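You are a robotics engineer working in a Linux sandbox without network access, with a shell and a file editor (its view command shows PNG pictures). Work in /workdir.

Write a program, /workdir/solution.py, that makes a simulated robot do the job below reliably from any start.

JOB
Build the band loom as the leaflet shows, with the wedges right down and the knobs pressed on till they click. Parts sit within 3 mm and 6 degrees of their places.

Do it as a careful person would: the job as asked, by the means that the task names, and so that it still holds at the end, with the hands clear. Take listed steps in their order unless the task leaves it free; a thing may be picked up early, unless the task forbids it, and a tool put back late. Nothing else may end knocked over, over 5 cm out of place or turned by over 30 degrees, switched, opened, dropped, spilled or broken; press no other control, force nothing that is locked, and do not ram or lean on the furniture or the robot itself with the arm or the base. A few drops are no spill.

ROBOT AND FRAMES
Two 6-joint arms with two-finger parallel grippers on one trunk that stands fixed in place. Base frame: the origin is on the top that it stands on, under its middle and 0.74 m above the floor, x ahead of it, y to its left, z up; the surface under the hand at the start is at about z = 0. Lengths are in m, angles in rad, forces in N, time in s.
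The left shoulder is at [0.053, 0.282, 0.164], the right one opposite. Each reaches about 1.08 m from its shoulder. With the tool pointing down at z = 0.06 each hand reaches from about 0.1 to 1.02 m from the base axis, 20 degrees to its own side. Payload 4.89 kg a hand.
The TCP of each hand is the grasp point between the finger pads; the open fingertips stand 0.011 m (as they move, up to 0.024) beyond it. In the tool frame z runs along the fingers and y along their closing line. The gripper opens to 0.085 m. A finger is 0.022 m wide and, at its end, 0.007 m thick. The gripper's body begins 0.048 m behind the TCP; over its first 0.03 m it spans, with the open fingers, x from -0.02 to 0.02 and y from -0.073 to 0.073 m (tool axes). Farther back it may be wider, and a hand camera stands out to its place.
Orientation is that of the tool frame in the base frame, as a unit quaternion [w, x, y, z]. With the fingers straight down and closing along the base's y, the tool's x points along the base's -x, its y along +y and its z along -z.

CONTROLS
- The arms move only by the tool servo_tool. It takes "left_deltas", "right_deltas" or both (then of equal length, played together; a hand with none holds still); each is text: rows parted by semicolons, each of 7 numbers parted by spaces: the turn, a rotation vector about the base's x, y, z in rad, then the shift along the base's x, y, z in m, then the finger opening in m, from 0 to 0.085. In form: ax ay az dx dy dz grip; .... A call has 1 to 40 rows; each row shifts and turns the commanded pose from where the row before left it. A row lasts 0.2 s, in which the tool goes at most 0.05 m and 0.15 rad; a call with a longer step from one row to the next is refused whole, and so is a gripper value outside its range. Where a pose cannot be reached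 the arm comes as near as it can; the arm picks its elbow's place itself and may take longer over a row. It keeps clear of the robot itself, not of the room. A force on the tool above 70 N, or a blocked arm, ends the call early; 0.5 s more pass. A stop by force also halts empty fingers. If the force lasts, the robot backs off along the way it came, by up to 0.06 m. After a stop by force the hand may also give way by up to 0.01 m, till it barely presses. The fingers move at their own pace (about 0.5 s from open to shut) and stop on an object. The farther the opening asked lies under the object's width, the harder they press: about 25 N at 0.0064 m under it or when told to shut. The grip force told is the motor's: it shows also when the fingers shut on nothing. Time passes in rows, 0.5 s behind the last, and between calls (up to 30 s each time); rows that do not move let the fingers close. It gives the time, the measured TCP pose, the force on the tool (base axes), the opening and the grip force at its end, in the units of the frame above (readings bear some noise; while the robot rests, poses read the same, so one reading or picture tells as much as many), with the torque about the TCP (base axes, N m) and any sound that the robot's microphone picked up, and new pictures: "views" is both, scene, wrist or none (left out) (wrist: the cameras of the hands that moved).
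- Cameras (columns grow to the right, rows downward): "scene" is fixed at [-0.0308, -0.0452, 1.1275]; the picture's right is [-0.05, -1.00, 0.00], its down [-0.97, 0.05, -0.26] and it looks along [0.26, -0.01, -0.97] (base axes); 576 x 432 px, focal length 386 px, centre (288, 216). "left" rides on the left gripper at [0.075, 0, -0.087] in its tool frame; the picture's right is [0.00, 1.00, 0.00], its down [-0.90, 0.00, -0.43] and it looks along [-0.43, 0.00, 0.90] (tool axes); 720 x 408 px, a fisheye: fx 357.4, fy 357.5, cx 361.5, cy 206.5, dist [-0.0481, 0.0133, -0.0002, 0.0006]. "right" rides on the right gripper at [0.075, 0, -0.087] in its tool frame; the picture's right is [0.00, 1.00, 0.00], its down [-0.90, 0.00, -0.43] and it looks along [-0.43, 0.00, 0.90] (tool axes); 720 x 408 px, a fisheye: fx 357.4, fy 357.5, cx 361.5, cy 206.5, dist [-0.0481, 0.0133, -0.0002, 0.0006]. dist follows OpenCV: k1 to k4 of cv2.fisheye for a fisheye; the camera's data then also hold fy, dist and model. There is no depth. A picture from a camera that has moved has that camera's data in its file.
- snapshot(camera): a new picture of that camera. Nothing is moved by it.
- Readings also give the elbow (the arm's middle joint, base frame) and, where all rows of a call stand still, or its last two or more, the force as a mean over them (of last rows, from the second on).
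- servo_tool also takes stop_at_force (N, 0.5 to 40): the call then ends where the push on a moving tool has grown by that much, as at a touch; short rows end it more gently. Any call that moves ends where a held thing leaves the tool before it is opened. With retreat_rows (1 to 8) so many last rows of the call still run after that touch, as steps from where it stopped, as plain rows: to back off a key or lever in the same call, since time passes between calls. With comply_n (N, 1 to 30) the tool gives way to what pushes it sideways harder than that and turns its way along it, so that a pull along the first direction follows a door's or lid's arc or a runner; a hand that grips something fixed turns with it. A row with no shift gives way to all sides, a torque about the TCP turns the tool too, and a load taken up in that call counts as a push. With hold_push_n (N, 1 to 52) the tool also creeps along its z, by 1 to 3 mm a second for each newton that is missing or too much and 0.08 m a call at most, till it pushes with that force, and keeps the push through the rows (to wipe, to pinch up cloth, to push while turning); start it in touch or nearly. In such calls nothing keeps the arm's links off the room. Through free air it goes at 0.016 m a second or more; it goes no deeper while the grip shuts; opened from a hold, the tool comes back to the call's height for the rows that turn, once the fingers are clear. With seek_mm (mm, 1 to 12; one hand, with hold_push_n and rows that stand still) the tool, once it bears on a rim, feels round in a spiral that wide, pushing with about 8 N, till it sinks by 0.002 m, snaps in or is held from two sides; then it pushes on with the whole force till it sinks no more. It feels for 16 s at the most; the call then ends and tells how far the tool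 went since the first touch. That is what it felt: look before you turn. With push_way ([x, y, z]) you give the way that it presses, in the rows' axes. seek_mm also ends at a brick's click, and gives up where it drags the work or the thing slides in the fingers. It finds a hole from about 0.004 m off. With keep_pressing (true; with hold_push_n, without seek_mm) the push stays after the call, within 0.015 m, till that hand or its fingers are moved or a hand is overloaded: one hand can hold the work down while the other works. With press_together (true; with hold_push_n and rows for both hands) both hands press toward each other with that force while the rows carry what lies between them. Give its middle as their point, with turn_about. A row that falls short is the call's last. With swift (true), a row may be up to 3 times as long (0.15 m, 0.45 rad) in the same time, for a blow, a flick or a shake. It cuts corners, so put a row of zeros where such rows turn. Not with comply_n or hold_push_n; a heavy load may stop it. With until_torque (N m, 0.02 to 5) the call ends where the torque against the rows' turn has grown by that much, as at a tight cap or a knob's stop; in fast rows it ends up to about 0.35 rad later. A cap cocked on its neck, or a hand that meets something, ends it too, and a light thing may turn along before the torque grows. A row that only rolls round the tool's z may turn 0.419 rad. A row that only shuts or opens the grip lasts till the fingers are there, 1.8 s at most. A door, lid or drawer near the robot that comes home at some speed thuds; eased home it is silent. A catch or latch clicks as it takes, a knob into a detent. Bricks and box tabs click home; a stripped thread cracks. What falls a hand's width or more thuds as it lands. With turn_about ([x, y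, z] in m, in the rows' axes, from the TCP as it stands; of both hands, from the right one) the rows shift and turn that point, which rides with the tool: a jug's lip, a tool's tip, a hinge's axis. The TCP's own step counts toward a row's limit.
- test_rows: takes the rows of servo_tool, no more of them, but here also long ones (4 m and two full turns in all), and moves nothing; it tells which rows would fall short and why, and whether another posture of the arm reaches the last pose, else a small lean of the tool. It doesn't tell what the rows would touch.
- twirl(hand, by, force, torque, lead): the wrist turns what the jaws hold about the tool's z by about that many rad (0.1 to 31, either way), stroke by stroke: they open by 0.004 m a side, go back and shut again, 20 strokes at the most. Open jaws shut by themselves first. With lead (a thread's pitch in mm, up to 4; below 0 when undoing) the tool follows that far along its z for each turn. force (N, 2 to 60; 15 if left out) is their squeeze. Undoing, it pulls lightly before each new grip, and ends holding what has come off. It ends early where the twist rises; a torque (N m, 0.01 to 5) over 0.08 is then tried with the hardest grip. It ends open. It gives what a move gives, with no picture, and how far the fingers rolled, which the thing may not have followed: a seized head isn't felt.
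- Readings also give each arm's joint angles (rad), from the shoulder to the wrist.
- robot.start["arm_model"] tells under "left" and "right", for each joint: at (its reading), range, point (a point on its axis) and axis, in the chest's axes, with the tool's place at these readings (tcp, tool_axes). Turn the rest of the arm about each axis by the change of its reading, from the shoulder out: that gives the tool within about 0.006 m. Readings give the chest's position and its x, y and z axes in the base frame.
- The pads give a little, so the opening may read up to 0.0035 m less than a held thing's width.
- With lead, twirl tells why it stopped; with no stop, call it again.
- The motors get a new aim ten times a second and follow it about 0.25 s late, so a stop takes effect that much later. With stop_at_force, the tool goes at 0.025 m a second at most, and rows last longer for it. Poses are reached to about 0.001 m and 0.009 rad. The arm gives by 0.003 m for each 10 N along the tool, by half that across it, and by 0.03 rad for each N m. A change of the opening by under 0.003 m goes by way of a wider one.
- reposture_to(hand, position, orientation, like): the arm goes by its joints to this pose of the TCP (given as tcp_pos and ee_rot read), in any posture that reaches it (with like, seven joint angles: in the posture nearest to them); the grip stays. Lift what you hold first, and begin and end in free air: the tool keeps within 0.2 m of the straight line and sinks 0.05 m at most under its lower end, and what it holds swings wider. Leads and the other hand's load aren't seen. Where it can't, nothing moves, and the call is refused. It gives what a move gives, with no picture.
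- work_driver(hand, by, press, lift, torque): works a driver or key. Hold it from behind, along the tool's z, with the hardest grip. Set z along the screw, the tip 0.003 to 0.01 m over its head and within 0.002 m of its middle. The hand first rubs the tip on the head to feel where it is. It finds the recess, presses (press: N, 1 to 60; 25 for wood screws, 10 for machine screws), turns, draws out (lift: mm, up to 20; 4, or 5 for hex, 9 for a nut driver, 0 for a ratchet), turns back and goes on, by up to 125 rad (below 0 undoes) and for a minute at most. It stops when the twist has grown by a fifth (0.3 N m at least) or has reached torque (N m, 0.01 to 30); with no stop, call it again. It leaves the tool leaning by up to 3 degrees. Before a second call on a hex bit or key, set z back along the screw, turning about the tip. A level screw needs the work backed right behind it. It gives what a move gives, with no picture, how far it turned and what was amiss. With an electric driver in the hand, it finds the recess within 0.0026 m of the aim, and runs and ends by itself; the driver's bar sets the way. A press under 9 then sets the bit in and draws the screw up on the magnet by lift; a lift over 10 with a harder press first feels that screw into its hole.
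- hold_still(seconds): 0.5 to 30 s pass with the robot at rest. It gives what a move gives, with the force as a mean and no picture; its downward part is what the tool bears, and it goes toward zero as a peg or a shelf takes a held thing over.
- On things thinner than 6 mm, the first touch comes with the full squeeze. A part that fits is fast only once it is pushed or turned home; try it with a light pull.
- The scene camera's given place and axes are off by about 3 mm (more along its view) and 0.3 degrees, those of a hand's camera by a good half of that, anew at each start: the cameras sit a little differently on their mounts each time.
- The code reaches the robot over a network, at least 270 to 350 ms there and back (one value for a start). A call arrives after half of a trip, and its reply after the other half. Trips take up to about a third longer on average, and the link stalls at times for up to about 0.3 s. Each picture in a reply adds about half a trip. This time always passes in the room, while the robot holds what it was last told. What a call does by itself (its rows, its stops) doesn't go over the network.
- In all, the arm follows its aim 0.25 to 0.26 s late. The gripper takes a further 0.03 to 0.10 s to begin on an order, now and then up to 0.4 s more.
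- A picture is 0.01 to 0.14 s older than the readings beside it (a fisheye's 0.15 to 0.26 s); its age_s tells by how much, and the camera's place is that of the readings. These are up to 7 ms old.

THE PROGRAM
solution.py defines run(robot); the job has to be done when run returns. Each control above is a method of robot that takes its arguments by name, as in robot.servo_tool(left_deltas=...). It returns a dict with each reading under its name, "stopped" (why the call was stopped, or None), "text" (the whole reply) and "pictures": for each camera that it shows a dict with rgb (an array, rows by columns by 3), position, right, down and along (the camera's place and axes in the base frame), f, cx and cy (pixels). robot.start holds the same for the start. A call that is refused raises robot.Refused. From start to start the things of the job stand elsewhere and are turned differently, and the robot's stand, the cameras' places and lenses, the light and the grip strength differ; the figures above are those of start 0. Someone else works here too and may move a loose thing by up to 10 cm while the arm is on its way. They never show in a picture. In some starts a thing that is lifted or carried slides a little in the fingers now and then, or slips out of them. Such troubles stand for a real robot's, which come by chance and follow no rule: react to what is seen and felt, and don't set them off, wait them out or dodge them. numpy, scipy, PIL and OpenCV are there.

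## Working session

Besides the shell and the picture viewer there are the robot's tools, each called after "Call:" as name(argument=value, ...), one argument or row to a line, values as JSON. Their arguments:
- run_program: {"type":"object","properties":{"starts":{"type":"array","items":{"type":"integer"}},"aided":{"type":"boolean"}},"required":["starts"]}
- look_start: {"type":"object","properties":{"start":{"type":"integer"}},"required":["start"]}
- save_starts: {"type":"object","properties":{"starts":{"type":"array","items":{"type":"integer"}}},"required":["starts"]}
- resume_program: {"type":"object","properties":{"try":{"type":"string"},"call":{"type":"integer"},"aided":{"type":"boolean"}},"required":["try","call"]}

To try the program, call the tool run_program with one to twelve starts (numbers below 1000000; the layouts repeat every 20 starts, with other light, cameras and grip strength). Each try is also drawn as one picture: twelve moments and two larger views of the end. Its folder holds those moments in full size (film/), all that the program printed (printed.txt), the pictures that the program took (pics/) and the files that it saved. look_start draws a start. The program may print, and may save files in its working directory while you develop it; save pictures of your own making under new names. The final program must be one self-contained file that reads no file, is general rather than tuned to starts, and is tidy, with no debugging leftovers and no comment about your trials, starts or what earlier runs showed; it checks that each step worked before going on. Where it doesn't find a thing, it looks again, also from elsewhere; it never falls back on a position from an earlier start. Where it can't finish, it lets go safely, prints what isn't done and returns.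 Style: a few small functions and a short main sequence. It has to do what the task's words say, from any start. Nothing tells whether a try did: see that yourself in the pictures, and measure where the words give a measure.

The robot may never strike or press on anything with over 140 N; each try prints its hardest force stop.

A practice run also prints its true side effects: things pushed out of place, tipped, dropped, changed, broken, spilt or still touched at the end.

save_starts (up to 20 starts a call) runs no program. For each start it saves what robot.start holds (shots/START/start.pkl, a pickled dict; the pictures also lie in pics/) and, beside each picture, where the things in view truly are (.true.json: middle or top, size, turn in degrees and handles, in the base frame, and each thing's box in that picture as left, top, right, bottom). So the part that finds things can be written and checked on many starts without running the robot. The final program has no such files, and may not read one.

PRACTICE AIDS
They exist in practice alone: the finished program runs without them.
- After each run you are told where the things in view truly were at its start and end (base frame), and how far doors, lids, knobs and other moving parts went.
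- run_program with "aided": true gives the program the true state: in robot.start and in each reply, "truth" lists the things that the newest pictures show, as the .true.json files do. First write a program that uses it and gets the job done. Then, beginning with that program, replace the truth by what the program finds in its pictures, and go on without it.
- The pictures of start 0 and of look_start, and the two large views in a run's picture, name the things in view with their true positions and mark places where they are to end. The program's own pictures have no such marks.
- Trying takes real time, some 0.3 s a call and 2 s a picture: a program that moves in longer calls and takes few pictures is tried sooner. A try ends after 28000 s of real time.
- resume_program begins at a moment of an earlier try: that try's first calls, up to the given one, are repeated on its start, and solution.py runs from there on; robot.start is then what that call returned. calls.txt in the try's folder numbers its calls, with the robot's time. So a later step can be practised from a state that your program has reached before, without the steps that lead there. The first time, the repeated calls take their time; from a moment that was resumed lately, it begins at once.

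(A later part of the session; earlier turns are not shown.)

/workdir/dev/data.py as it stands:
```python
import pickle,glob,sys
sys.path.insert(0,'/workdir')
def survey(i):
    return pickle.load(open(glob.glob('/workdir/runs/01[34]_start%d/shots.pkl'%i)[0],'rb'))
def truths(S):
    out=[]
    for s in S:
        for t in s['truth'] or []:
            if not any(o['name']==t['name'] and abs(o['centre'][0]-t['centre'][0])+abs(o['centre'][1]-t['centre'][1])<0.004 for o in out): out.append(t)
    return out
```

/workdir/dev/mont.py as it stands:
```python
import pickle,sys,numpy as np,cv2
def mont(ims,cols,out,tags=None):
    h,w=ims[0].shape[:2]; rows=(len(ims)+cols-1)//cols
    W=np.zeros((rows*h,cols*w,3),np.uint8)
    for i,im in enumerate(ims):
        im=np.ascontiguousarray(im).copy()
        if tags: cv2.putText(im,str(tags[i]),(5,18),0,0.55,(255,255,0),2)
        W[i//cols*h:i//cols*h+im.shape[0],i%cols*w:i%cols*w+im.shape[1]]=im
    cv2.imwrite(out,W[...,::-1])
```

```bash
cd /workdir; cat src/h_arm.py src/i_bench.py
```

```text
# ---------------------------------------------------------------- moving an arm

STILL = [np.zeros(6)]


def way_out(tool):
    """The direction nearest to up in which the open fingers slide off what is between them."""
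    return unit(UP - tool[2, 1] * tool[:3, 1])


class Arm:
    """One arm with its readings, the pose that it was last sent to (aim), its camera and what it holds."""

    def __init__(self, robot, hand):
        self.robot, self.hand = robot, hand
        self.correction, self.opening = np.eye(4), 0.085
        self.held = self.grasp = self.offset = self.first_offset = self.source = None
        self.read(robot.start)
        self.aim, self.mount = self.tool, inv(self.tool) @ camera_pose(robot.start['pictures'][hand])

    def read(self, reply):
        self.tool = pose(*reply[self.hand + '_tcp_pos'])
        self.tool[:3, :3] = Rotation.from_quat(np.roll(reply[self.hand + '_ee_rot'], -1)).as_matrix()
        self.width = reply[self.hand + '_width']

    def is_at(self, goal, distance, angle):
        error = twist_between(self.tool, goal)
        return norm(error[3:]) < distance and norm(error[:3]) < angle

    def send(self, twists, **options):
        """Plays the rows, and checks that what was held is still in the hand."""
        rows = '; '.join(' '.join(f'{number:.6f}' for number in [*twist, self.opening]) for twist in twists)
        reply = self.robot.servo_tool(**{self.hand + '_deltas': rows}, **options)
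        self.read(reply)
        self.aim = reduce(moved, twists, self.aim)
        if reply['stopped'] or not self.is_at(self.aim, 4 * MM, 1.5 * DEG):
            self.aim = self.tool
        if self.held:
            self.held.pose = self.tool @ self.offset
            if self.width < self.grasp.width - 5 * MM:
                thing, self.held = self.held, None
                raise Trouble(f'the {NAMES[thing.shape]} slipped out of the hand')
        return reply

    def twists(self, path, step):
        """Rows along the path, of at most the step in length."""
        rows = []
        for a, b in zip([self.aim, *path], path):
            twist = twist_between(a, b)
            count = int(max(norm(twist[3:]) / step, norm(twist[:3]) / 0.14)) + 1
            rows += [twist / count] * count
        return rows

    def follow(self, path, step=0.04):
        rows = self.twists(path, step) + STILL * 2
        for first in range(0, len(rows), 38):
            stopped = self.send(rows[first:first + 38])['stopped']
            if stopped:
                raise Trouble(f'the {self.hand} arm was stopped: {stopped}')
        if not self.is_at(path[-1], 8 * MM, 3 * DEG):
            raise OutOfReach(f'the {self.hand} arm fell short')
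        self.aim = moved(self.aim, 0.4 * twist_between(self.aim, self.tool))

    def bring(self, T):
        """Brings the held thing to a pose close by."""
        self.follow([T @ inv(self.offset)], 0.01)

    def push(self, shift, step, force=6):
        """Shifts the tool till it meets the force; gives the distance that was left."""
        goal = pose(*shift) @ self.aim
        self.send(self.twists([goal], max(step, norm(shift) / 39)), stop_at_force=force)
        return (goal[:3, 3] - self.tool[:3, 3]) @ unit(shift)

    def wiggle(self, shift, swing):
        """Presses the held thing lightly down and, shifted lengthwise, swings its one end and then the other."""
        frame = pose(*self.held.pose[:3, 3], heading(self.held.pose))
        turns = np.interp(np.arange(18), [-1, 3.5, 12.5, 17], [0, swing, -swing, 0])
        path = [frame @ pose(shift + end, yaw=turn) @ pose(-end) @ inv(frame) @ self.aim
                for end in (-72 * MM, 72 * MM) for turn in turns]
        self.send(self.twists(path + [self.aim], 0.01), hold_push_n=4, push_way=[0, 0, -1])
        self.aim = self.tool

    def hold(self, thing):
        """Notes how the gripped thing sits: the fingers have centred it, the rest is as the tool came."""
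        x, _, z, _ = (inv(self.tool) @ thing.pose @ self.grasp.tool)[:, 3]
        self.held, self.source = thing, thing.pose
        self.offset = self.first_offset = pose(x, 0, z) @ inv(self.grasp.tool)

    def grip(self, opening):
        self.opening = opening
        return self.send(STILL)

    def release(self, away=None):
        """Lets go and draws clear."""
        away = way_out(self.tool) if away is None else away
        opening, self.held, self.grasp = self.grasp.opening, None, None
        self.grip(opening)
        self.follow([pose(*HOVER * away) @ self.tool], 0.02)

    def view(self):
        picture = self.robot.snapshot(camera=self.hand)['pictures'][self.hand]
        return View(picture, self.hand, self.tool, self.width, self.correction)


# ---------------------------------------------------------------- what is known of the table, and looking at it

INVENTORY = [BASE, KNOB, KNOB, SHUTTLE, WEDGE, WEDGE, WEDGE, WEDGE, SIDE, SIDE, RACK, HEDDLE, BEAM, BEAM, CRADLE]
SURVEY = {'left': [(0.47, 0.33), (0.31, 0.3), (0.47, 0.16), (0.24, 0.14), (0.36, 0.02)],  # the camera's x and y
          'right': [(0.47, -0.58), (0.31, -0.58), (0.47, -0.32), (0.25, -0.22), (0.24, -0.08), (0.47, -0.08)]}
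LOOKOUT = (0.47, -0.3)  # from where the right hand looks for the wall
JOLTS = np.array([pose(x * MM, y * MM) for x in (0, 12, -12) for y in (0, 12, -12)])  # that the light base may get
PLAY = {BEAM: (7, 4, 4), KNOB: (9, 3, 3), HEDDLE: (5, 3, 3), SHUTTLE: (8, 3, 3)}  # mm about a seat; others have 3


class Thing:
    """A part or holder: its pose, whether that was seen, else a guess; the place that it fills, and its shift there."""

    def __init__(self, shape):
        self.shape, self.pose, self.guess, self.place, self.shift = shape, None, None, None, 0.0
        self.seen, self.clicked, self.moves = False, False, 0


def levelled(shape, T):
    """A round part's pose with its z turned upward about its axis."""
    if shape not in (BEAM, KNOB) or abs(T[2, 0]) > 0.95:
        return T
    return T @ pose(roll=np.arctan2(-T[2, 1], T[2, 2]))


def deviation(shape, T, home):
    """How far the shape at T is from home: the shift in home's axes, and the angle."""
    angles = [norm(twist_between(home, one)[:3]) for one in levelled(shape, T) @ turns_of(shape)]
    return apply(inv(home) @ T, shape.middle[None])[0] - shape.middle, min(angles)


class Bench:
    """The two arms and the things on the table."""

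    def __init__(self, robot):
        self.robot, self.arms = robot, {hand: Arm(robot, hand) for hand in HANDS}
        self.arm = self.arms['right']
        self.things = [Thing(shape) for shape in INVENTORY]
        self.base = self.focus = self.things[0]  # the focus is the thing in work
        self.site, self.explored, self.has_room, self.wall, self.failures = None, False, False, -np.inf, []
        self.fixed, self.clutter = np.zeros((2, *CELLS), np.float32)

    def all(self, shape):
        return [thing for thing in self.things if thing.shape is shape and thing.pose is not None]

    def loose(self):
        return [thing for thing in self.things if thing.shape in STANDS and not thing.place]

    def mounted(self):
        return [thing for thing in self.things if thing.place]

    def free_places(self):
        return [place for place in sum(STEPS, []) if place not in [thing.place for thing in self.things]]

    def seat(self, thing, place, slack=0.0):
        """Notes the thing as being in the place if its pose says so; tells whether it does."""
        home = self.base.pose @ place.home
        shift, angle = deviation(thing.shape, thing.pose, home)
        if norm(shift / np.add(PLAY.get(thing.shape, 3), slack)) < 1 * MM and angle < 6 * DEG:
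            thing.place, thing.pose, thing.shift = place, home, shift[0]
        return thing.place is place

    def move(self, thing, T):
        """Notes a thing's new pose; the mounted parts go along with the base."""
        thing.pose = T
        for part in self.mounted() if thing is self.base else ():
            part.pose = T @ part.place.home

    def model(self, thing):
        """The shape to look for, and the things that it is made of: the base counts with the mounted parts."""
        if thing is self.base:
            return loom_with(tuple(part.place for part in self.mounted())), [thing] + self.mounted()
        return thing.shape, [thing]

    def solids(self, *without):
        return [(thing.shape, thing.pose) for thing in self.things if thing.pose is not None and thing not in without]

    def terrain(self, *without, also=()):
        ground = np.maximum(self.fixed, self.clutter)
        return Terrain(ground, self.solids(*without) + list(also), self.wall, self.failures)

    def use(self, hand):
        """The arm of that hand, with the other one parked."""
        if self.arm.hand != hand:
            self.park()
            self.arm = self.arms[hand]
        return self.arm

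    def park(self):
        self.travel(parked(self.arm.hand))

    def travel(self, goal):
        arm = self.arm
        hull = hand_hull(arm.grasp.width if arm.held else arm.opening)
        if arm.held:
            hull = np.vstack([hull, apply(arm.offset, arm.held.shape.outline)])
        path = route(arm.hand, arm.tool, goal, hull, self.terrain(arm.held), arm.held and arm.held.shape)
        arm.follow(path, 0.03 if arm.held else 0.045)

    def view_from(self, hand, tool):
        """A view from the tool pose, or from as near to it as the arm gets."""
        self.use(hand).opening = 0.085
        with suppress(OutOfReach):
            self.travel(tool)
        return self.arm.view()

    def view_over(self, hand, spot):
        """A view from high over the spot, or from as near to it as the wall allows; near the robot it looks back."""
        cameras = [pose(x, y, 0.49, yaw, 1.5 * (0.47 - x))
                   for x, y in np.linspace(spot, LOOKOUT, 8) for yaw in (0, 0.25, -0.25)]
        tools = cameras @ pose(yaw=-np.pi / 2, roll=np.pi) @ inv(self.arms[hand].mount)
        free = ease(hand, tools, self.terrain()) > 0.1
        return self.view_from(hand, tools[free.argmax() if free.any() else -1])

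    def survey(self, scatter=0.0):
        """Views that cover the table, by hand."""
        return {hand: [self.view_over(hand, spot + RANDOM.uniform(0, scatter, 2)) for spot in SURVEY[hand]]
                for hand in sorted(HANDS, key=lambda hand: hand != self.arm.hand)}

    def viewpoints(self, hand, point, distance, count):
        """Tool poses that turn the camera on the point from different sides, and the share of sides in reach."""
        aim = apply(self.arms[hand].mount, distance * UP[None])[0]
        angles = RANDOM.uniform([-np.pi, -10 * DEG, 0], [np.pi, 20 * DEG, 0], (200, 3))
        tools = poses(np.c_[np.tile(point, (200, 1)), angles]) @ DOWN @ pose(*-aim)
        tools = tools[strain(hand, tools, 0.085, self.terrain()) < 2.5]
        order = np.argsort(links_of(hand, tools)[1])
        chosen = order[(np.linspace(0.1, 0.9, count) * len(order)).astype(int)] if len(order) else order
        return tools[chosen], len(order) / 200

    def look_around(self, point, distance, count):
        options = {hand: self.viewpoints(hand, point, distance, count) for hand in HANDS}
        hand = max(HANDS, key=lambda hand: options[hand][1] + 0.3 * (hand == self.arm.hand))
        return [self.view_from(hand, tool) for tool in options[hand][0]]

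    def refit(self, thing, views, least=FAIR_FIT, freedom=None, starts=None):
        """Fits the thing near where it is believed to be, or from the starts; tells whether it is there."""
        shape, members = self.model(thing)
        others = self.solids(*members)
        if thing is self.base:
            found = best_fit(shape, thing.pose @ JOLTS, views, others, freedom_of((0, 0, 3), (5, 5, 1.5)), SURE_FIT)
            found.pose[2, 3] = 0  # a height off the table is the camera's error
        else:
            freedom = freedom_of(*freedom or LOOSENESS.get(shape, FLAT))
            found = best_fit(shape, [thing.pose] if starts is None else starts, views, others, freedom)
        there = found.quality > least and not (shape is BEAM and reversal(found.pose, views, others) > 1.5)
        if there:
            self.move(thing, found.pose)
        return there

    def hints(self, thing):
        """Poses that the things found so far suggest for the thing."""
        hints = [T for T in (thing.pose, thing.guess) if T is not None]
        if thing.shape is BEAM:
            hints += [beam.pose @ pose(y=y * MM) for beam in self.all(BEAM) if beam.seen for y in (-55, 55)]
        if thing.shape is CRADLE:
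            hints += [pose(*beam.pose[:2, 3], 0, heading(beam.pose)) for beam in self.all(BEAM)]
        places = [place for place in self.free_places() if place.shape is thing.shape]
        return hints + [self.base.pose @ T for place in places for T in place.stages]

    def locate(self, volume, things):
        """Checks the things against the views, and searches for those that aren't where they were."""
        for thing in things:
            thing.seen = thing.seen and self.refit(thing, volume.nearest(thing.pose), GOOD_FIT)
        for thing in self.things:
            if (self.base if thing.place else thing).seen:
                volume.erase(thing.shape, thing.pose)
        for thing in things:
            if not thing.seen:
                shape, members = self.model(thing)
                others = [(other.shape, other.pose) for other in self.things if other.seen and other not in members]
                found = search(shape, volume, others, self.hints(thing), thing.pose)
                thing.seen, thing.guess = found.quality > GOOD_FIT, found.pose
                if thing.seen or thing.pose is None:
                    flip = shape is BEAM and reversal(found.pose, volume.nearest(found.pose), others) > 0
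                    self.move(thing, levelled(shape, found.pose @ HALF_TURNS[int(flip)]))
                    volume.erase(shape, thing.pose)
        self.clutter *= grown(heights_of(self.solids()), 25 * MM) == 0

    def look_again(self, thing, T):
        """Looks round a pose of the thing from close by; locates it, and the base and loose things near there."""
        point = apply(T, thing.shape.middle[None])[0] * [1, 1, 0]
        views = self.look_around(point, 0.28, 4)
        near = [other for other in self.things if not other.place and (other is thing or norm(
            (apply(other.pose, other.shape.outline) - point)[:, :2], axis=1).min() < 0.11)]
        if views:
            near.sort(key=lambda other: (other is not self.base, other is not thing))
            self.locate(Volume(views, point + NEARBY), near)

    def map_ground(self, views):
        """Notes what else there is: the leaflets, the robot's feet, the wall, and anything unknown as a block."""
        x, y, _ = np.moveaxis(FLOOR, -1, 0)
        self.fixed = leaflet_heights(views, self.wall)
        self.fixed[(np.hypot(x, y) < 0.05) | (np.hypot(x - 0.06, np.abs(y) - 0.42) < 0.08) | (y < self.wall)] = 0.1
        known = (grown(self.fixed, 16 * MM) > 0) | (grown(heights_of(self.solids()), 25 * MM) > 0)
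        unknown = cv2.morphologyEx(np.float32(~bare_table(views) & ~known), cv2.MORPH_OPEN, np.ones((4, 4)))
        self.clutter = 0.125 * cv2.morphologyEx(unknown, cv2.MORPH_CLOSE, np.ones((15, 15))) * ~known

    def set_cameras(self, views):
        """Finds the base in the views (by hand), adds close views of it, and sets the cameras right on it."""
        def find_base():
            return search(BASE, Volume(sum(views.values(), []), voxel=8 * MM), [])

        found = find_base()
        self.base.pose, self.fixed = found.pose, np.minimum(self.fixed, np.float32(0.1))
        for hand in sorted(HANDS, key=lambda hand: hand != self.arm.hand):
            tools, _ = self.viewpoints(hand, self.base.pose[:3, 3], 0.27, 3)
            views[hand] += [self.view_from(hand, tool) for tool in tools]
        self.base.pose, corrections = calibrate((found if found.quality > GOOD_FIT else find_base()).pose, views)
        self.base.seen = True
        for hand, arm in self.arms.items():
            arm.correction = arm.correction @ corrections[hand]
            for view in views[hand]:
                view.camera = view.camera @ corrections[hand]

    def find_rack(self, volume):
        """Finds the rack together with the wedges and the heddle that stand in it."""
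        rack = search(FULL_RACK, volume, self.solids()).pose
        for shape, T in RACK_PARTS:
            thing = next(thing for thing in self.things if thing.shape is shape and not thing.seen)
            thing.pose, thing.seen = rack @ T, True

    def explore(self):
        """Finds the wall and everything on the table."""
        self.fixed[:] = 0.29 * (FLOOR[..., 0] > np.where(FLOOR[..., 1] > 0, 0.19, 0.3))  # till it has been seen
        for self.arm in self.arms.values():
            self.park()
        self.wall = find_wall([self.view_over('right', LOOKOUT)])
        views = self.survey()
        self.wall = find_wall(views['right'])
        self.set_cameras(views)
        volume = Volume(sum(views.values(), []))
        self.find_rack(volume)
        self.locate(volume, self.things)
        self.map_ground(volume.views)
        self.explored = True
        for thing in self.things:
            if not thing.seen:
                self.look_again(thing, thing.pose)
```

```bash
cd /workdir; cat src/b_shapes.py src/d_fit.py; cat dev/hooks.py; cat dev/mkd.sh dev/mk.sh; ls dev; ls runs | tail -30
```

```text
# ---------------------------------------------------------------- models of the parts

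WOOD, BROWN, RED, BLUE, TEAL, PALE, TABLE = range(7)
OCTAGON = np.array([[1, 0, 0], [0, 1, 0], [0, 0, 1], [0, 0.707, 0.707], [0, 0.707, -0.707]]).T


def block(x0, x1, y0, y1, z0, z1, colour=WOOD, mirror='xy'):
    """A box (mm) together with its mirror images."""
    xs = {(x0, x1), (-x1, -x0)} if 'x' in mirror else {(x0, x1)}
    ys = {(y0, y1), (-y1, -y0)} if 'y' in mirror else {(y0, y1)}
    return [(np.array([x, y, (z0, z1)]).T * MM, colour, False) for x in sorted(xs) for y in sorted(ys)]


def rod(x0, x1, radius, colour=WOOD, z=0):
    """A cylinder (mm) along x."""
    return [(np.array([[x0, -radius, z - radius], [x1, radius, z + radius]]) * MM, colour, True)]


def slabs_of(box, is_round=False):
    """A box's, or the cylinder's in it, extent along the axes of OCTAGON."""
    half = (box[1] - box[0]) / 2
    reach = np.r_[half[0], [0.94 * half[1]] * 4] if is_round else half @ np.abs(OCTAGON)
    return box.mean(0) @ OCTAGON + np.outer([-1, 1], reach)


def box_edges(box, solid):
    """Rows of point, direction, outward normal and radius along those edges that are true corners."""
    for along, a, b in itertools.product(range(3), (0, 1), (0, 1)):
        u, v, tangent = np.eye(3)[[(along + 1) % 3, (along + 2) % 3, along]]
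        length = (box[1] - box[0]) @ tangent
        count = int(np.ceil(length / (4 * MM))) if length > 2 * MM else 0
        start = box[0] * tangent + box[a] * u + box[b] * v
        points = start + np.outer((np.arange(count) + 0.5) / max(count, 1) * length, tangent)
        around = np.array([u + v, u - v, -u + v, -u - v])
        filled = inside(points[:, None] + 0.1 * MM * around, solid)
        for point, quadrants in zip(points, filled):
            if quadrants.sum() % 2:
                yield [*point, *tangent, *unit(-(quadrants @ around)), 0]


def rod_edges(box):
    """The same for a cylinder: its rims, and its outlines as points on the axis with a radius."""
    radius, z = box[1, 1], box[:, 2].mean()
    for x in np.arange(box[0, 0] + 2 * MM, box[1, 0], 4 * MM):
        yield from ([x, 0, z, 1, 0, 0, 0, 0, 0, side * radius] for side in (-1, 1))
    for end, turn in itertools.product((0, 1), np.arange(0, 2 * np.pi, 2 * MM / radius)):
        c, s = np.cos(turn), np.sin(turn)
        yield [box[end, 0], radius * c, z + radius * s, 0, -s, c, 2 * end - 1, c, s, 0]


class Shape:
    """A part's model: edges to fit, boxes that hide things, and points in and around it."""

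    def __init__(self, *pieces, taper=None, footed=False, edges=None):
        self.pieces = pieces = sum(pieces, [])
        self.boxes = np.array([box for box, _, _ in pieces])
        self.slabs = np.array([slabs_of(box, is_round) for box, _, is_round in pieces])
        edges = edges or [rod_edges(box) if is_round else box_edges(box, self.boxes) for box, _, is_round in pieces]
        self.edges = np.unique(np.round([row for rows in edges for row in rows], 6), axis=0)
        if footed:
            self.edges = self.edges[self.edges[:, 2] > 0]  # shadow blurs the edges on the table
        if taper:
            self.edges[:, 0] *= np.interp(self.edges[:, 2] / MM, *taper)
        self.low, self.high = self.boxes[:, 0].min(0), self.boxes[:, 1].max(0)
        self.middle = (self.low + self.high) / 2
        self.outline = lattice(self.low, self.high, 16 * MM)
        self.outline = self.outline[np.isclose(self.outline[:, 2, None], [self.low[2], self.high[2]]).any(1)]
        self.colour, self.core = pieces[0][1], {}
        for box, colour, is_round in pieces:
            half = (box[1] - box[0]) / 2
            inset = np.minimum(half, 2 * MM + is_round * half * [0, 0.2, 0.2])
            points = lattice(box[0] + inset, box[1] - inset, 4 * MM)
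            self.core[colour] = np.vstack([self.core.get(colour, np.empty((0, 3))), points])
        self.core = {colour: RANDOM.permutation(points)[:90] for colour, points in self.core.items()
                     if colour is not None}
        around = RANDOM.uniform(self.low - 12 * MM, self.high + 12 * MM, (4000, 3))
        self.halo = around[inside(around, self.boxes, 12 * MM) & ~inside(around, self.boxes, 5 * MM)][:160]


def joined(firm, shaky=()):
    """One shape made of parts (shape and pose) that stand square to each other. Only the firm ones give edges."""
    pieces = [(np.sort(apply(T, box), 0), *rest) for shape, T in [*firm, *shaky] for box, *rest in shape.pieces]
    edges = []
    for shape, T in firm:
        points, tangents, outward, radii = np.hsplit(shape.edges, [3, 6, 9])
        edges.append(np.c_[apply(T, points), tangents @ T[:3, :3].T, outward @ T[:3, :3].T, radii])
    return Shape(pieces, edges=edges)


BASE = Shape(block(-65, 65, -70, 70, 19, 32, BROWN), block(-52, 52, -62, 62, 0, 19, BROWN),
             block(65, 78, 19, 49, 19, 32, BROWN), block(89, 98, 19, 49, 19, 32, BROWN),
             block(78, 89, 19, 27, 19, 32, BROWN), block(78, 89, 41, 49, 19, 32, BROWN),
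             block(98, 101, 22, 46, 21, 30, BROWN), block(-55, 55, -66, -48, 32, 32.4, RED, 'x'), footed=True)
SIDE = Shape(block(-112, 112, -16, 16, 0, 8), block(-112, 112, -7, 7, 8, 17),
             block(-18, 18, -7, 7, 17, 33.5), block(50, 112, -7, 7, 17, 33.5),
             block(-112, 112, -7, 7, 33.5, 40), block(4.5, 58.5, -7, 7, 40, 66),
             block(58.5, 65.5, -7, 7, 40, 48), block(65.5, 85.25, -7, 7, 40, 66),
             block(85.25, 98.75, -7, 7, 40, 46), block(98.75, 112, -7, 7, 40, 66), footed=True)
WEDGE = Shape(block(-6, 6, -4, 4, 0, 22, RED), block(-9, 9, -4, 4, 22, 78, RED),
              taper=([21.9, 22, 78], [1, 0.97, 1.22]))
BEAM = Shape(rod(-50.5, 50.5, 11.6, PALE), rod(-64, -50.5, 11.3), rod(50.5, 64, 11.3), rod(-85.5, -64, 6),
             rod(64, 85.5, 6), rod(85.5, 101, 5, None))
STUB = Shape(rod(87, 101, 5), edges=[[row for row in rod_edges(rod(87, 101, 5)[0][0]) if row[9]]])
KNOB = Shape(rod(-8, 8, 19, BLUE), rod(-8, 8, 6, BLUE))
HEDDLE = Shape(block(51.5, 63.5, -7, 7, 0, 84), block(-51.5, 51.5, -6, 6, 70, 84),
               block(-51.5, 51.5, -5, 5, 0, 12.5), block(63.5, 86, -4, 4, 0, 30),
               block(-51.5, 51.5, -1, 1, 12.5, 70, None))
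SHUTTLE = Shape(rod(-59.5, 59.5, 6.5, TEAL, 6.5), rod(-59.5, 59.5, 6.5, TEAL, 20.1),
                block(-59.5, 59.5, -6.4, 6.4, 6.5, 20.1, TEAL), block(59.5, 85, -3, 3, 0.8, 25.8, BROWN))
RACK = Shape(block(-95, 95, -52.5, -22.5, 0, 28, WOOD, 'x'), block(65.5, 79.5, -22.5, 52.5, 0, 28, WOOD, 'x'),
             footed=True)
CRADLE = Shape(block(65.5, 79.5, -70, 70, 0, 25), block(-65.5, 65.5, 21, 33, 0, 7), footed=True)
RACK_PARTS = ([(WEDGE, pose(x * MM, -37.5 * MM, 6 * MM)) for x in (-75, -25, 25, 75)]
              + [(RACK, pose()), (HEDDLE, pose(0, 32.5 * MM, 8 * MM))])
FULL_RACK = joined(RACK_PARTS)
NAMES = {BASE: 'base', SIDE: 'side', WEDGE: 'wedge', BEAM: 'beam', KNOB: 'knob', HEDDLE: 'heddle',
         SHUTTLE: 'shuttle', RACK: 'wedge rack', CRADLE: 'beam cradle'}

# Ways to lie, as z, pitch and roll: those in which a part may be put on the table, and further ones.
UPRIGHT = (0, 0, 0)
STANDS = {SIDE: [UPRIGHT], WEDGE: [(8 * MM, 87.7 * DEG, 0)], BEAM: [(11 * MM, 0, 0)],
          KNOB: [(8 * MM, np.pi / 2, 0), (19 * MM, 0, 0)], HEDDLE: [UPRIGHT], SHUTTLE: [UPRIGHT]}
RESTS = {SIDE: [(16 * MM, 0, 98 * DEG)], WEDGE: [(6 * MM, 0, 0), (4 * MM, 0, np.pi / 2)], BEAM: [(20.5 * MM, 0, 0)],
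         HEDDLE: [(8 * MM, 0, 0), (7 * MM, 0, np.pi / 2)], SHUTTLE: [(9.5 * MM, 0, 0), (6 * MM, 0, np.pi / 2)]}


def finger_tip(opening):
    """How far the fingertips stand beyond the TCP."""
    return np.interp(opening, [0.02, 0.04, 0.06, 0.085], [0.0242, 0.0225, 0.0189, 0.0111])


def hand_boxes(opening):
    """The gripper in the tool frame: fingers, links and body."""
    half, tip = opening / 2 / MM, finger_tip(opening) / MM
    pieces = (block(-11, 11, half, half + 7, tip - 38, tip) + block(-11, 11, half, half + 13, tip - 40, tip - 7)
              + block(-15, 15, half, half + 32, tip - 60, tip - 42) + block(-20, 20, -70, 70, -88, tip - 62))
    return np.array([box for box, _, _ in pieces])


@lru_cache
def hand_hull(opening):
    """Points on the whole hand with its camera."""
    rear = block(60, 99, -25, 25, -118, -86, mirror='') + block(-55, 40, -20, 20, -124, -86, mirror='')
    boxes = [box for box, _, _ in rear + block(-38, 38, -38, 38, -170, -100)]
    return np.vstack([lattice(*box, 13 * MM if box[1, 2] > -0.02 else 25 * MM) for box in hand_boxes(opening)]
                     + [lattice(*box, 40 * MM) for box in boxes])


# ---------------------------------------------------------------- fitting a model's edges to pictures

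STEP = 0.5  # pixels between the samples across an edge
Fit = namedtuple('Fit', 'pose quality count')


def visible_edges(shape, T, view, others):
    """Points on the shape's edges that the view can see, and the edges' directions."""
    points = apply(T, shape.edges[:, :3])
    tangents, outward = shape.edges[:, 3:6] @ T[:3, :3].T, shape.edges[:, 6:9] @ T[:3, :3].T
    rays = unit(points - view.camera[:3, 3])
    points += shape.edges[:, 9:] * unit(np.cross(tangents, rays))
    seen = view.sees(points + 0.3 * MM * outward, [(shape, T)] + others)
    seen &= np.abs((rays * tangents).sum(1)) < 0.95
    return points[seen], tangents[seen]


def edge_profiles(shape, T, view, others, reach):
    """For each visible edge point: the pixels that it moves across its edge for a twist of the
    shape, and the picture's contrast along that line, up to reach pixels to either side."""
    points, tangents = visible_edges(shape, T, view, others)
    pixels = view.project(points)
    slopes = (view.project(points[:, None] + 1e-5 * np.eye(3)) - pixels[:, None]) / 1e-5
    along = unit(np.einsum('nk,nkp->np', tangents, slopes))
    across = along[:, ::-1] * [1, -1]
    gain = np.einsum('nkp,np->nk', slopes, across)
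    offsets = np.arange(-reach - STEP, reach + 1.5 * STEP, STEP)
    line = pixels[:, None] + offsets[:, None] * across[:, None]
    values = sum(sample(view.image, line + k * along[:, None]) for k in (-1.5, 0, 1.5)) / 3
    contrast = norm(values[:, 2:] - values[:, :-2], axis=-1) * view.frames(line[:, 1:-1], 1)
    return np.hstack([np.cross(points - T[:3, 3], gain), gain]), contrast


def all_profiles(shape, T, views, others, reach):
    found = [edge_profiles(shape, T, view, others, reach) for view in views]
    return np.vstack([rows for rows, _ in found]), np.vstack([contrast for _, contrast in found])


def nearest_edges(contrast, width):
    """The offset (pixels) and weight of the best edge near the middle of each profile."""
    before, here, after = contrast[:, :-2], contrast[:, 1:-1], contrast[:, 2:]
    offsets = (np.arange(here.shape[1]) - (here.shape[1] - 1) / 2) * STEP
    offsets = offsets + STEP * np.clip((after - before) / np.maximum(4 * here - 2 * before - 2 * after, 1e-6), -1, 1)
    weights = ((here >= before) & (here > after)) * here ** 2 / (here ** 2 + 0.05 ** 2)
    best = np.arange(len(here)), (weights * np.exp(-0.5 * (offsets / width) ** 2)).argmax(1)
    return offsets[best], weights[best]


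def solve(rows, offsets, weights, prior, width):
    """Robust least squares: the step that moves the edge points by their offsets and stays near the prior."""
    step = np.zeros(rows.shape[1])
    for _ in range(4):
        weighted = rows.T * weights / (1 + ((offsets - rows @ step) / width) ** 2) ** 2
        step = np.linalg.solve(weighted @ rows + np.eye(len(step)), weighted @ offsets + prior)
    return step


def rough_fit(shape, T, views, others, freedom):
    """Searches the whole range of the freedom for the place where most edges match."""
    reach = 24
    rows, contrast = all_profiles(shape, T, views, others, reach)
    if len(rows) < 10:
        return np.zeros(freedom.shape[1])
    pick = RANDOM.permutation(len(rows))[:400]
    rows, contrast = rows[pick] @ freedom, contrast[pick]
    strength = contrast / (contrast + 0.08)
    strength = cv2.GaussianBlur(strength, (0, 1), 2.5) - cv2.GaussianBlur(strength, (0, 1), 12)

    def score(steps):
        index = np.clip(np.rint((steps @ rows.T + reach) / STEP).astype(int), 0, strength.shape[1] - 1)
        return strength[np.arange(len(rows)), index].mean(1) - 0.002 * (steps ** 2).sum(1)

    starts = RANDOM.normal(size=(600, freedom.shape[1])) * np.linspace(0, 1.3, 600)[:, None]
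    return climb(score, starts[np.argsort(-score(starts))[:10]], 0.4, rounds=7, tries=16)[0]


def quality_of(matched, directions):
    """The share of matched edge points, with most weight on the level direction in which it is least."""
    share = matched.sum() / (len(matched) + 10)
    turns = np.arange(0, np.pi, np.pi / 12)
    weights = (directions @ [np.cos(turns), np.sin(turns)]) ** 4
    return (share + 2 * ((matched @ weights + 5 * share) / (weights.sum(0) + 5)).min()) / 3


def fit(shape, T, views, others, freedom):
    """The pose near T that matches the views. The columns of freedom are the twists by which it may be off."""
    step = rough_fit(shape, T, views, others, freedom)
    for width in (2.5, 1.5, 1.0):
        rows, contrast = all_profiles(shape, moved(T, freedom @ step), views, others, 5)
        offsets, weights = nearest_edges(contrast, width)
        change = solve(rows @ freedom, offsets, weights / 4, -step, width)
        step = step + change
    matched = weights * np.exp(-0.5 * ((offsets - rows @ freedom @ change) / 0.7) ** 2)
    return Fit(moved(T, freedom @ step), quality_of(matched, unit(rows[:, 3:5])), len(matched))


def best_fit(shape, starts, views, others, freedom, enough=1.0):
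    """The fit from the first start, unless it falls short of enough and one from another start is clearly better."""
    first = fit(shape, starts[0], views, others, freedom)
    rivals = [fit(shape, T, views, others, freedom) for T in starts[1:] if first.quality < enough]
    return max([first, *rivals], key=lambda found: found.quality + 0.07 * (found is first))


def reversal(T, views, others):
    """By how much the views show a stub at the bare end of the beam at T rather than at its other end."""
    stub, bare = (nearest_edges(all_profiles(STUB, end, views, others, 3)[1], 1.5)[1] - 0.55 for end in T @ HALF_TURNS)
    return bare.sum() - stub.sum()


def freedom_of(turns, shifts, axes=np.eye(4), lever=np.zeros(3)):
    """Twists of the given sizes (degrees, mm) about and along the axes, for a shape at the lever from the pivot."""
    twists = np.kron(np.eye(2), axes[:3, :3])
    twists[3:, :3] = np.cross(axes[:3, :3].T, lever).T
    return twists * np.r_[np.multiply(turns, DEG), np.multiply(shifts, MM)]




# ======================= development hooks
import pickle as _pk, time as _tm, sys as _sys, traceback as _tb
_LOG = open('log.txt', 'w'); _VIEWS = []; _FITS = []; _ST = dict(truth=None, calls=0, t=0)
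def _log(*a): __import__('builtins').print('[%d]' % _ST['calls'], *a, file=_LOG, flush=True)
def _r(v, k=1000, d=1): return ' '.join(('%.' + str(d) + 'f') % (x * k) for x in np.ravel(v))
_TN = {BASE: 'loom base', SIDE: 'loom side', WEDGE: 'loom wedge', BEAM: 'loom beam', KNOB: 'beam knob', HEDDLE: 'heddle', SHUTTLE: 'stick shuttle', RACK: 'wedge holder', CRADLE: 'beam holder'}
def _nm(shape): return NAMES.get(shape, 'kit' if shape is FULL_RACK else 'loom')
def _terr(shape, T, views):
    if shape not in NAMES: shape = RACK if shape is FULL_RACK else BASE
    c = apply(T, shape.middle[None])[0]
    L = [np.array(t['centre']) for v in views for t in (v.truth or []) if t['name'] == _TN[shape]]
    if not L: return ''
    return 'err ' + _r(c - min(L, key=lambda p: norm(p - c)), d=0)
class _Robot:
    def __init__(s, r): s.r = r; s.start = r.start; s.Refused = r.Refused
    def __getattr__(s, n):
        def f(**k):
            d = getattr(s.r, n)(**k); _ST['calls'] += 1
            if d.get('pictures'): _ST['truth'] = d.get('truth')
            if 't' in d: _ST['t'] = d['t']; _ST['last'] = d
            extra = [l[:110] for l in d.get('text', '').split('\n') if l.startswith('heard') or 'reach' in l]
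            if d.get('stopped') or extra: _log('      !', str(d.get('stopped'))[:60], extra)
            return d
        return f
_view = Arm.view
def _v(s):
    v = _view(s); v.truth = _ST['truth']; v.index = len(_VIEWS); v.hand = s.hand
    _VIEWS.append(dict(pic={k: x for k, x in v.picture.items() if k != 'rgb'}, tool=v.tool, opening=v.opening, hand=s.hand, truth=v.truth, call=_ST['calls']))
    return v
Arm.view = _v
_fit = fit; _bf = best_fit
def fit(shape, T, views, others, freedom): return _note(_fit(shape, T, views, others, freedom), shape, T, views, others, freedom)
def best_fit(shape, starts, views, others, freedom, enough=1.0): return _note(_bf(shape, starts, views, others, freedom, enough), shape, starts[0], views, others, freedom)
def _note(f, shape, T, views, others, freedom):
    who = _sys._getframe(2).f_code.co_name
    if who in ('refit', 'look_in_hand', 'loom_frame', 'stand_on_table'):
        up = _sys._getframe(3).f_code.co_name.replace('approach', 'take') if who == 'refit' else 'notch' if who == 'loom_frame' else 'hand'
        d = twist_between(T, f.pose); m = apply(f.pose, shape.middle[None]) - apply(T, shape.middle[None])
        _log('    fit#%d %s %s v%s q%.2f n%d d %s / %s' % (len(_FITS), up[:6], _nm(shape), ','.join(str(v.index) for v in views), f.quality, f.count, _r(m @ T[:3, :3]), _r(d[:3] @ T[:3, :3], 1 / DEG)), _terr(shape, f.pose, views))
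        _FITS.append(dict(who=up, shape=_nm(shape), places=[sum(STEPS, []).index(t.place) for t in _ST['bench'].mounted()], T=T, views=[v.index for v in views], cams=[v.camera for v in views], others=[(NAMES[s], P) for s, P in others], freedom=freedom, result=tuple(f)))
    return f
def _wrap(obj, name, before=None, after=None):
    f = obj[name] if isinstance(obj, dict) else getattr(obj, name)
    def g(*a, **k):
        if before: _log(before(*a, **k))
        r = f(*a, **k)
        if after: _log(after(r, *a, **k))
        return r
    g.__name__ = name
    obj.__setitem__(name, g) if isinstance(obj, dict) else setattr(obj, name, g)
_G = globals()
_wrap(_G, 'search', after=lambda r, s, vol, *a: '  search %s q%.2f n%d at %s %s' % (_nm(s), r.quality, r.count, _r(r.pose[:3, 3], d=0), _terr(s, r.pose, vol.views)))
_wrap(_G, 'calibrate', after=lambda r, T, v: 'calibrate %s %s' % (['%s | %s' % (_r(twist_between(np.eye(4), c)[:3]), _r(c[:3, 3])) for c in r[1].values()], _terr(BASE, r[0], sum(v.values(), []))))
_wrap(_G, 'choose_site', after=lambda r, base, *a: 'site %s %d' % (_r((r - base)[:2, 3], d=0), wrapped(heading(r) - heading(base)) / DEG))
_wrap(_G, 'pick', before=lambda b, t, p: 'PICK %s %s at %s lean %d cost %.1f t=%d cpu=%d' % (NAMES[t.shape], p.hand, _r(t.pose[:3, 3], d=0), np.arccos(np.clip(-(t.pose @ p.source_turn @ p.grasp.tool)[2, 2], -1, 1)) / DEG, p.cost, _ST['t'], _tm.process_time()))
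_wrap(_G, 'stand_up', before=lambda b, t, *a: 'STAND UP ' + NAMES[t.shape])
_wrap(_G, 'nudge', before=lambda b, t: 'NUDGE %s at %s' % (NAMES[t.shape], _r(t.pose[:3, 3], d=0)), after=lambda r, b, t: '  nudged to ' + _r(t.pose[:3, 3], d=0))
_wrap(_G, 'set_down', before=lambda b, T, *a: '  set down at ' + _r(T[:3, 3], d=0))
_wrap(_G, 'put_aside', before=lambda b, t: 'ASIDE ' + NAMES[t.shape])
_wrap(_G, 'insert', before=lambda b, p, t: '  insert %s' % _r(p.home[:3, 3], d=0))
_wrap(_G, 'inspect', before=lambda b: 'INSPECT')
_wrap(_G, 'click_knob', before=lambda b, k: 'CLICK')
_wrap(_G, 'catches', after=lambda r, *a: '    catches %s' % r)
_wrap(_G, 'reversal', after=lambda r, *a: '    reversal %.1f' % r)
_wrap(_G, 'find_wall', after=lambda r, *a: 'wall %.3f' % r)
_print = print
def print(*a, **k):
    _log('SAY', *a)
    if not str(a[0]).startswith('Trouble'): _print(str(a[0])[:60])
_isin = Bench.seat
def _ii(b, t, p, *a):
    d = deviation(t.shape, t.pose, b.base.pose @ p.home); r = _isin(b, t, p, *a)
    if norm(d[0]) < 0.03: _log('  seat %s %s %s / %.1f' % (NAMES[t.shape], r, _r(d[0]), d[1] / DEG))
    return r
Bench.seat = _ii
_wrap(_G, 'centre', before=lambda b, t: 'CENTRE %s %.1f' % (NAMES[t.shape], t.shift * 1000))
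_bi = Bench.__init__
def _b(s, r): _ST['bench'] = s; _bi(s, r)
Bench.__init__ = _b
_wrap(Arm, 'push', after=lambda r, s, sh, *a: '    push %.0f left %.1f f %s' % (norm(sh) * 1000, r * 1000, _r(_ST['last'][s.hand + '_ft_force'], 1)))
_wrap(Arm, 'wiggle', after=lambda r, s, sh, sw: '    wiggle %.1f -> z %.1f f %s' % (sh * 1000, s.held.pose[2, 3] * 1000, _r(_ST['last'][s.hand + '_ft_force'], 1)))
_wrap(Arm, 'grip', after=lambda r, s, o: '    grip %.0f -> %.1f' % (o * 1000, s.width * 1000))
_wrap(Arm, 'bring', after=lambda r, s, g: '    bring %s' % _r(twist_between(s.held.pose, g)))
_mg = Bench.map_ground
def _m(s, vol):
    _mg(s, vol); h = np.maximum(np.maximum(s.fixed, s.clutter), heights_of(s.solids()))
    cv2.imwrite('ground.png', (np.sqrt(np.clip(h / 0.27, 0, 1)) * 255).astype(np.uint8)[::-1, ::-1])
Bench.map_ground = _m
_run = run
def run(robot):
    try: _run(_Robot(robot))
    except Exception: _log('CRASH', _tb.format_exc()); print('CRASH')
    _log('END t=%d cpu=%d' % (_ST['t'], _tm.process_time()))
    _pk.dump(dict(views=_VIEWS, fits=_FITS), open('dump.pkl', 'wb'))
MAX_TROUBLES = 10

# ---- practice drops: DROPS = {shape name: (nth carry, share of the path, knock)}; chosen by the start's layout
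DROPS = {}
_CNT = {}
_travel = Bench.travel
def _tv(b, goal):
    arm = b.arm
    if not (arm.held and DROPS and _sys._getframe(1).f_code.co_name == 'mount'): return _travel(b, goal)
    n = NAMES[arm.held.shape]; _CNT[n] = _CNT.get(n, 0) + 1
    if n not in DROPS or _CNT[n] != DROPS[n][0]: return _travel(b, goal)
    rng = np.random.default_rng(int(abs(_ST['t']) * 1000) % 100000)
    share = DROPS[n][1] or rng.uniform(0.25, 1.0); f0 = arm.follow
    def f1(path, step=0.04):
        del arm.follow
        k = max(1, min(len(path) - 1, int(share * len(path)))); rows = arm.twists(path[:k], step)
        while len(rows) > 30: arm.send(rows[:30]); rows = rows[30:]
        more = arm.twists(path[:k + 1], step)[-1:] if False else rows[-1:]
        txt = '; '.join(' '.join('%.6f' % v for v in [*r, o]) for r, o in [(r, 0) for r in rows] + [(more[0] * 0.5, arm.grasp.width + 0.012)] + [(more[0] * 0.2, arm.grasp.width + 0.012)] * 2)
        arm.read(arm.robot.servo_tool(**{arm.hand + '_deltas': txt})); arm.aim = arm.tool
        arm.held.pose = arm.tool @ arm.offset; _log('DROP', n, 'share %.2f at' % share, _r(arm.held.pose[:3, 3], d=0)); arm.held = None
        raise Trouble('the %s was dropped for practice' % n)
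    arm.follow = f1
    return _travel(b, goal)
Bench.travel = _tv
#!/bin/bash
# like mk.sh, with practice drops
cd /workdir; bash dev/mk.sh; echo "MAX_TROUBLES = 16; DROPS = ${1:-dict(side=(1, None), wedge=(2, None), beam=(1, None), knob=(1, None), heddle=(1, None), shuttle=(1, None))\}}" | sed 's/}$//' >> solution.py; python3 -m py_compile solution.py; tail -1 solution.py
#!/bin/bash
cd /workdir; bash dev/build.sh; cat loom.py dev/hooks.py > solution.py; python3 -m py_compile solution.py
__pycache__
bench_drop.py
brief.py
build.sh
cal0.pkl
cases.pkl
data.py
final_v1.py
geo.py
hooks.py
lib0.py
lib1.py
memw.py
mk.sh
mkd.sh
mkresume.py
mont.py
refs.pkl
shots.py
sub.py
t_back.py
t_cases.py
t_catch.py
t_clear.py
t_col.py
t_dims.py
t_drop.py
t_find.py
t_hand.py
t_inhand.py
t_inhand2.py
t_ins.py
t_lay.py
t_leaf.py
t_loomz.py
t_miss.py
t_overlay.py
t_plan.py
t_reach.py
t_rel.py
t_seen.py
t_shut.py
t_side.py
t_site.py
t_sits.py
t_slide.py
t_stub.py
t_survey.py
t_sweep.py
t_tum2.py
t_tum3.py
t_tumble.py
t_wall.py
tmp_m.py
tmp_w.py
unused.py
viz.py
030_start151
030_start156
031_start145
031_start153
031_start157
031_start160
031_start162
031_start163
031_start168
031_start169
031_start174
032_start201
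032_start204
032_start206
032_start210
032_start211
032_start212
032_start215
032_start218
032_start219
033_start300
033_start301
033_start302
033_start303
033_start304
033_start305
033_start306
033_start307
033_start308
033_start309
```

```bash
cd /workdir; ls -la runs/033_start304 | head -20; cat runs/033_start304/printed.txt | head -30; wc -l runs/033_start304/calls.txt; cat dev/t_shut.py; cat dev/viz.py
```

```text
total 1564
drwxr-xr-x   2 agent agent    4096 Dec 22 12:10 .
drwxr-xr-x 137 agent agent    4096 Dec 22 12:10 ..
-rw-r--r--   1 agent agent   10772 Jan  1  1970 calls.txt
-rw-r--r--   1 agent agent 1479792 Jan  1  1970 film.png
-rw-r--r--   1 agent agent     815 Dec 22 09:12 printed.txt
-rw-r--r--   1 agent agent   93186 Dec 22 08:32 solution.py
Trouble: the shuttle does not sit in its place.
Trouble: no good spot was found for the shuttle.
Trouble: no good spot was found for the shuttle.
Trouble: no good spot was found for the shuttle.
Trouble: no good spot was found for the shuttle.
Trouble: no good spot was found for the shuttle.
Trouble: no good spot was found for the shuttle.
Trouble: no good spot was found for the shuttle.
Trouble: no good spot was found for the shuttle.
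Trouble: no good spot was found for the shuttle.
Trouble: no good spot was found for the shuttle.
Trouble: no good spot was found for the shuttle.
Trouble: no good spot was found for the shuttle.
Trouble: no good spot was found for the shuttle.
Trouble: no good spot was found for the shuttle.
Trouble: no good spot was found for the shuttle.
Not done: shuttle not in place.
481 runs/033_start304/calls.txt
"""which grasps are free for a shuttle that lies askew in the loom"""
import sys; sys.path[:0]=['/workdir']
from loom import *
import loom
B=pose(0.295,0.053,0,-85*DEG)
solids=[(BASE,B)]+[(p.shape,B@p.home) for s in STEPS[:5] for p in s]
ter=Terrain(0,solids)
sets={'grasps':GRASPS[SHUTTLE],'spares':SPARES[SHUTTLE],'mid14':grasps(((-22,22),0,14),11,20,(0,30,-30)),
      'sh18':grasps(((-45,-22,0,22,45),0,18.5),11,18,(0,25,-25)),'stick':grasps(((-74,74),0,15),6,14,(0,25,-25))}
for name,(x,y,z,yaw,pitch) in dict(end304=(18,-68,63,7,-17),inline=(18,-62,66,0,-14),far=(30,-62,68,0,-16),neg=(-18,-68,63,-7,17),neg2=(-25,-62,67,0,15),
        onbase=(22,-50,54,-12,-7),low=(22,-62,55,0,-7),diag=(5,-40,45,25,0)).items():
    for roll in (0,15,-15,30,-30):
        T=B@pose(x*MM,y*MM,z*MM,yaw*DEG,pitch*DEG,roll*DEG)@pose(*-SHUTTLE.middle)
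        print(name,roll,{k:round(float(costs_at(SHUTTLE,v,T[None],ter).min()),1) for k,v in sets.items()})
import sys,pickle,glob; sys.path[:0]=['/workdir','/workdir/dev']
from loom import *
from mont import mont
from data import *
import loom
def truth_pose(t):
    n=t['name']; c=np.array(t['centre']); y=t['yaw']*DEG
    M={'loom base':(BASE,0),'loom side':(SIDE,90),'loom wedge':(WEDGE,90),'loom beam':(BEAM,90),'beam knob':(KNOB,0),'heddle':(HEDDLE,0),'stick shuttle':(SHUTTLE,0),'wedge holder':(RACK,90),'beam holder':(CRADLE,90)}
    if n not in M: return None
    s,o=M[n]; y+=o*DEG
    if s is BEAM and np.cos(y)>0: y+=np.pi
    if s is RACK and np.cos(y)<0: y+=np.pi
    T=pose(*c,y,pitch=np.pi/2 if s is KNOB else 0)@pose(*-s.middle)
    if s in (BASE,SIDE,RACK,CRADLE): T[2,3]=0
    return s,T
def view_of(s,corr=np.eye(4)): return View(s['pic'],s['hand'],s['T'],s.get('width',0.085),corr)
def draw(view,things,which=None,zoom=2,crop=None):
    im=cv2.resize(view.picture['rgb'],None,fx=zoom,fy=zoom,interpolation=cv2.INTER_CUBIC); allp=[]
    for k,(s,T) in enumerate(things):
        if which is not None and k not in which: continue
        P,_=visible_edges(s,T,view,things[:k]+things[k+1:])
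        px=(view.project(P)+0.5)*zoom-0.5; allp.append(px)
        for p in px: cv2.circle(im,(int(p[0]*8),int(p[1]*8)),6,(0,255,0),-1,cv2.LINE_AA,3)
    if crop and allp and len(np.vstack(allp)):
        a=np.vstack(allp); c=(a.min(0)+a.max(0))/2; w,h=crop
        x=int(np.clip(c[0]-w/2,0,im.shape[1]-w)); y=int(np.clip(c[1]-h/2,0,im.shape[0]-h)); im=im[y:y+h,x:x+w]
    elif crop: im=im[:crop[1],:crop[0]]
    return im
NAME={id(getattr(loom,n)):n for n in 'BASE SIDE WEDGE BEAM KNOB HEDDLE SHUTTLE RACK CRADLE'.split()}
def load(run):
    S=pickle.load(open(glob.glob('/workdir/runs/%03d_*'%run)[0]+'/shots.pkl','rb'))
    for s in S:
        if 'T' not in s:
            s['T']=np.eye(4); s['T'][:3,:3]=s['R']; s['T'][:3,3]=s['p']
    return S
import json,os
from PIL import Image
def rundir(run,start=None): return glob.glob('/workdir/runs/%03d_start%s'%(run,'*' if start is None else start))[0]
class Dump:
    def __init__(s,d):
        s.d=d; D=pickle.load(open(d+'/dump.pkl','rb')); s.V=D['views']; s.F=D['fits']
        s.files=[f for f in sorted(glob.glob(d+'/pics/*.png'),key=lambda f:int(os.path.basename(f).split('_')[0])) if not os.path.basename(f).startswith('000')]
        s.corr={}
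        for f in s.F:
            for k,c in zip(f['views'],f['cams']): s.corr[s.V[k]['hand']]=inv(camera_pose(s.V[k]['pic']))@c
    def view(s,k):
        v=s.V[k]; p=dict(v['pic'],rgb=np.array(Image.open(s.files[k]).convert('RGB')))
        w=View(p,v['hand'],v['tool'],v['opening'],s.corr.get(v['hand'],np.eye(4))); w.truth=v['truth']; w.hand=v['hand']; return w
    def fit(s,k):
        f=s.F[k]; return (loom_with(tuple(sum(STEPS,[])[i] for i in f['places'])) if f['shape']=='loom' else SH[f['shape']]),f['T'],[s.view(i) for i in f['views']],[(SH[n],T) for n,T in f['others']],f['freedom']
    def show(s,k,T=None,zoom=2,crop=(700,500)):
        sh,T0,V,O,fr=s.fit(k); T=s.F[k]['result'][0] if T is None else T
        return [draw(v,[(sh,T)]+O,[0],zoom,crop) for v in V]
SH={n:s for s,n in NAMES.items()}
def save(ims,cols=2):
    while len(ims)%cols: ims.append(ims[0]*0)
    cv2.imwrite('/workdir/a.png',np.vstack([np.hstack(ims[k:k+cols]) for k in range(0,len(ims),cols)])[...,::-1])
```

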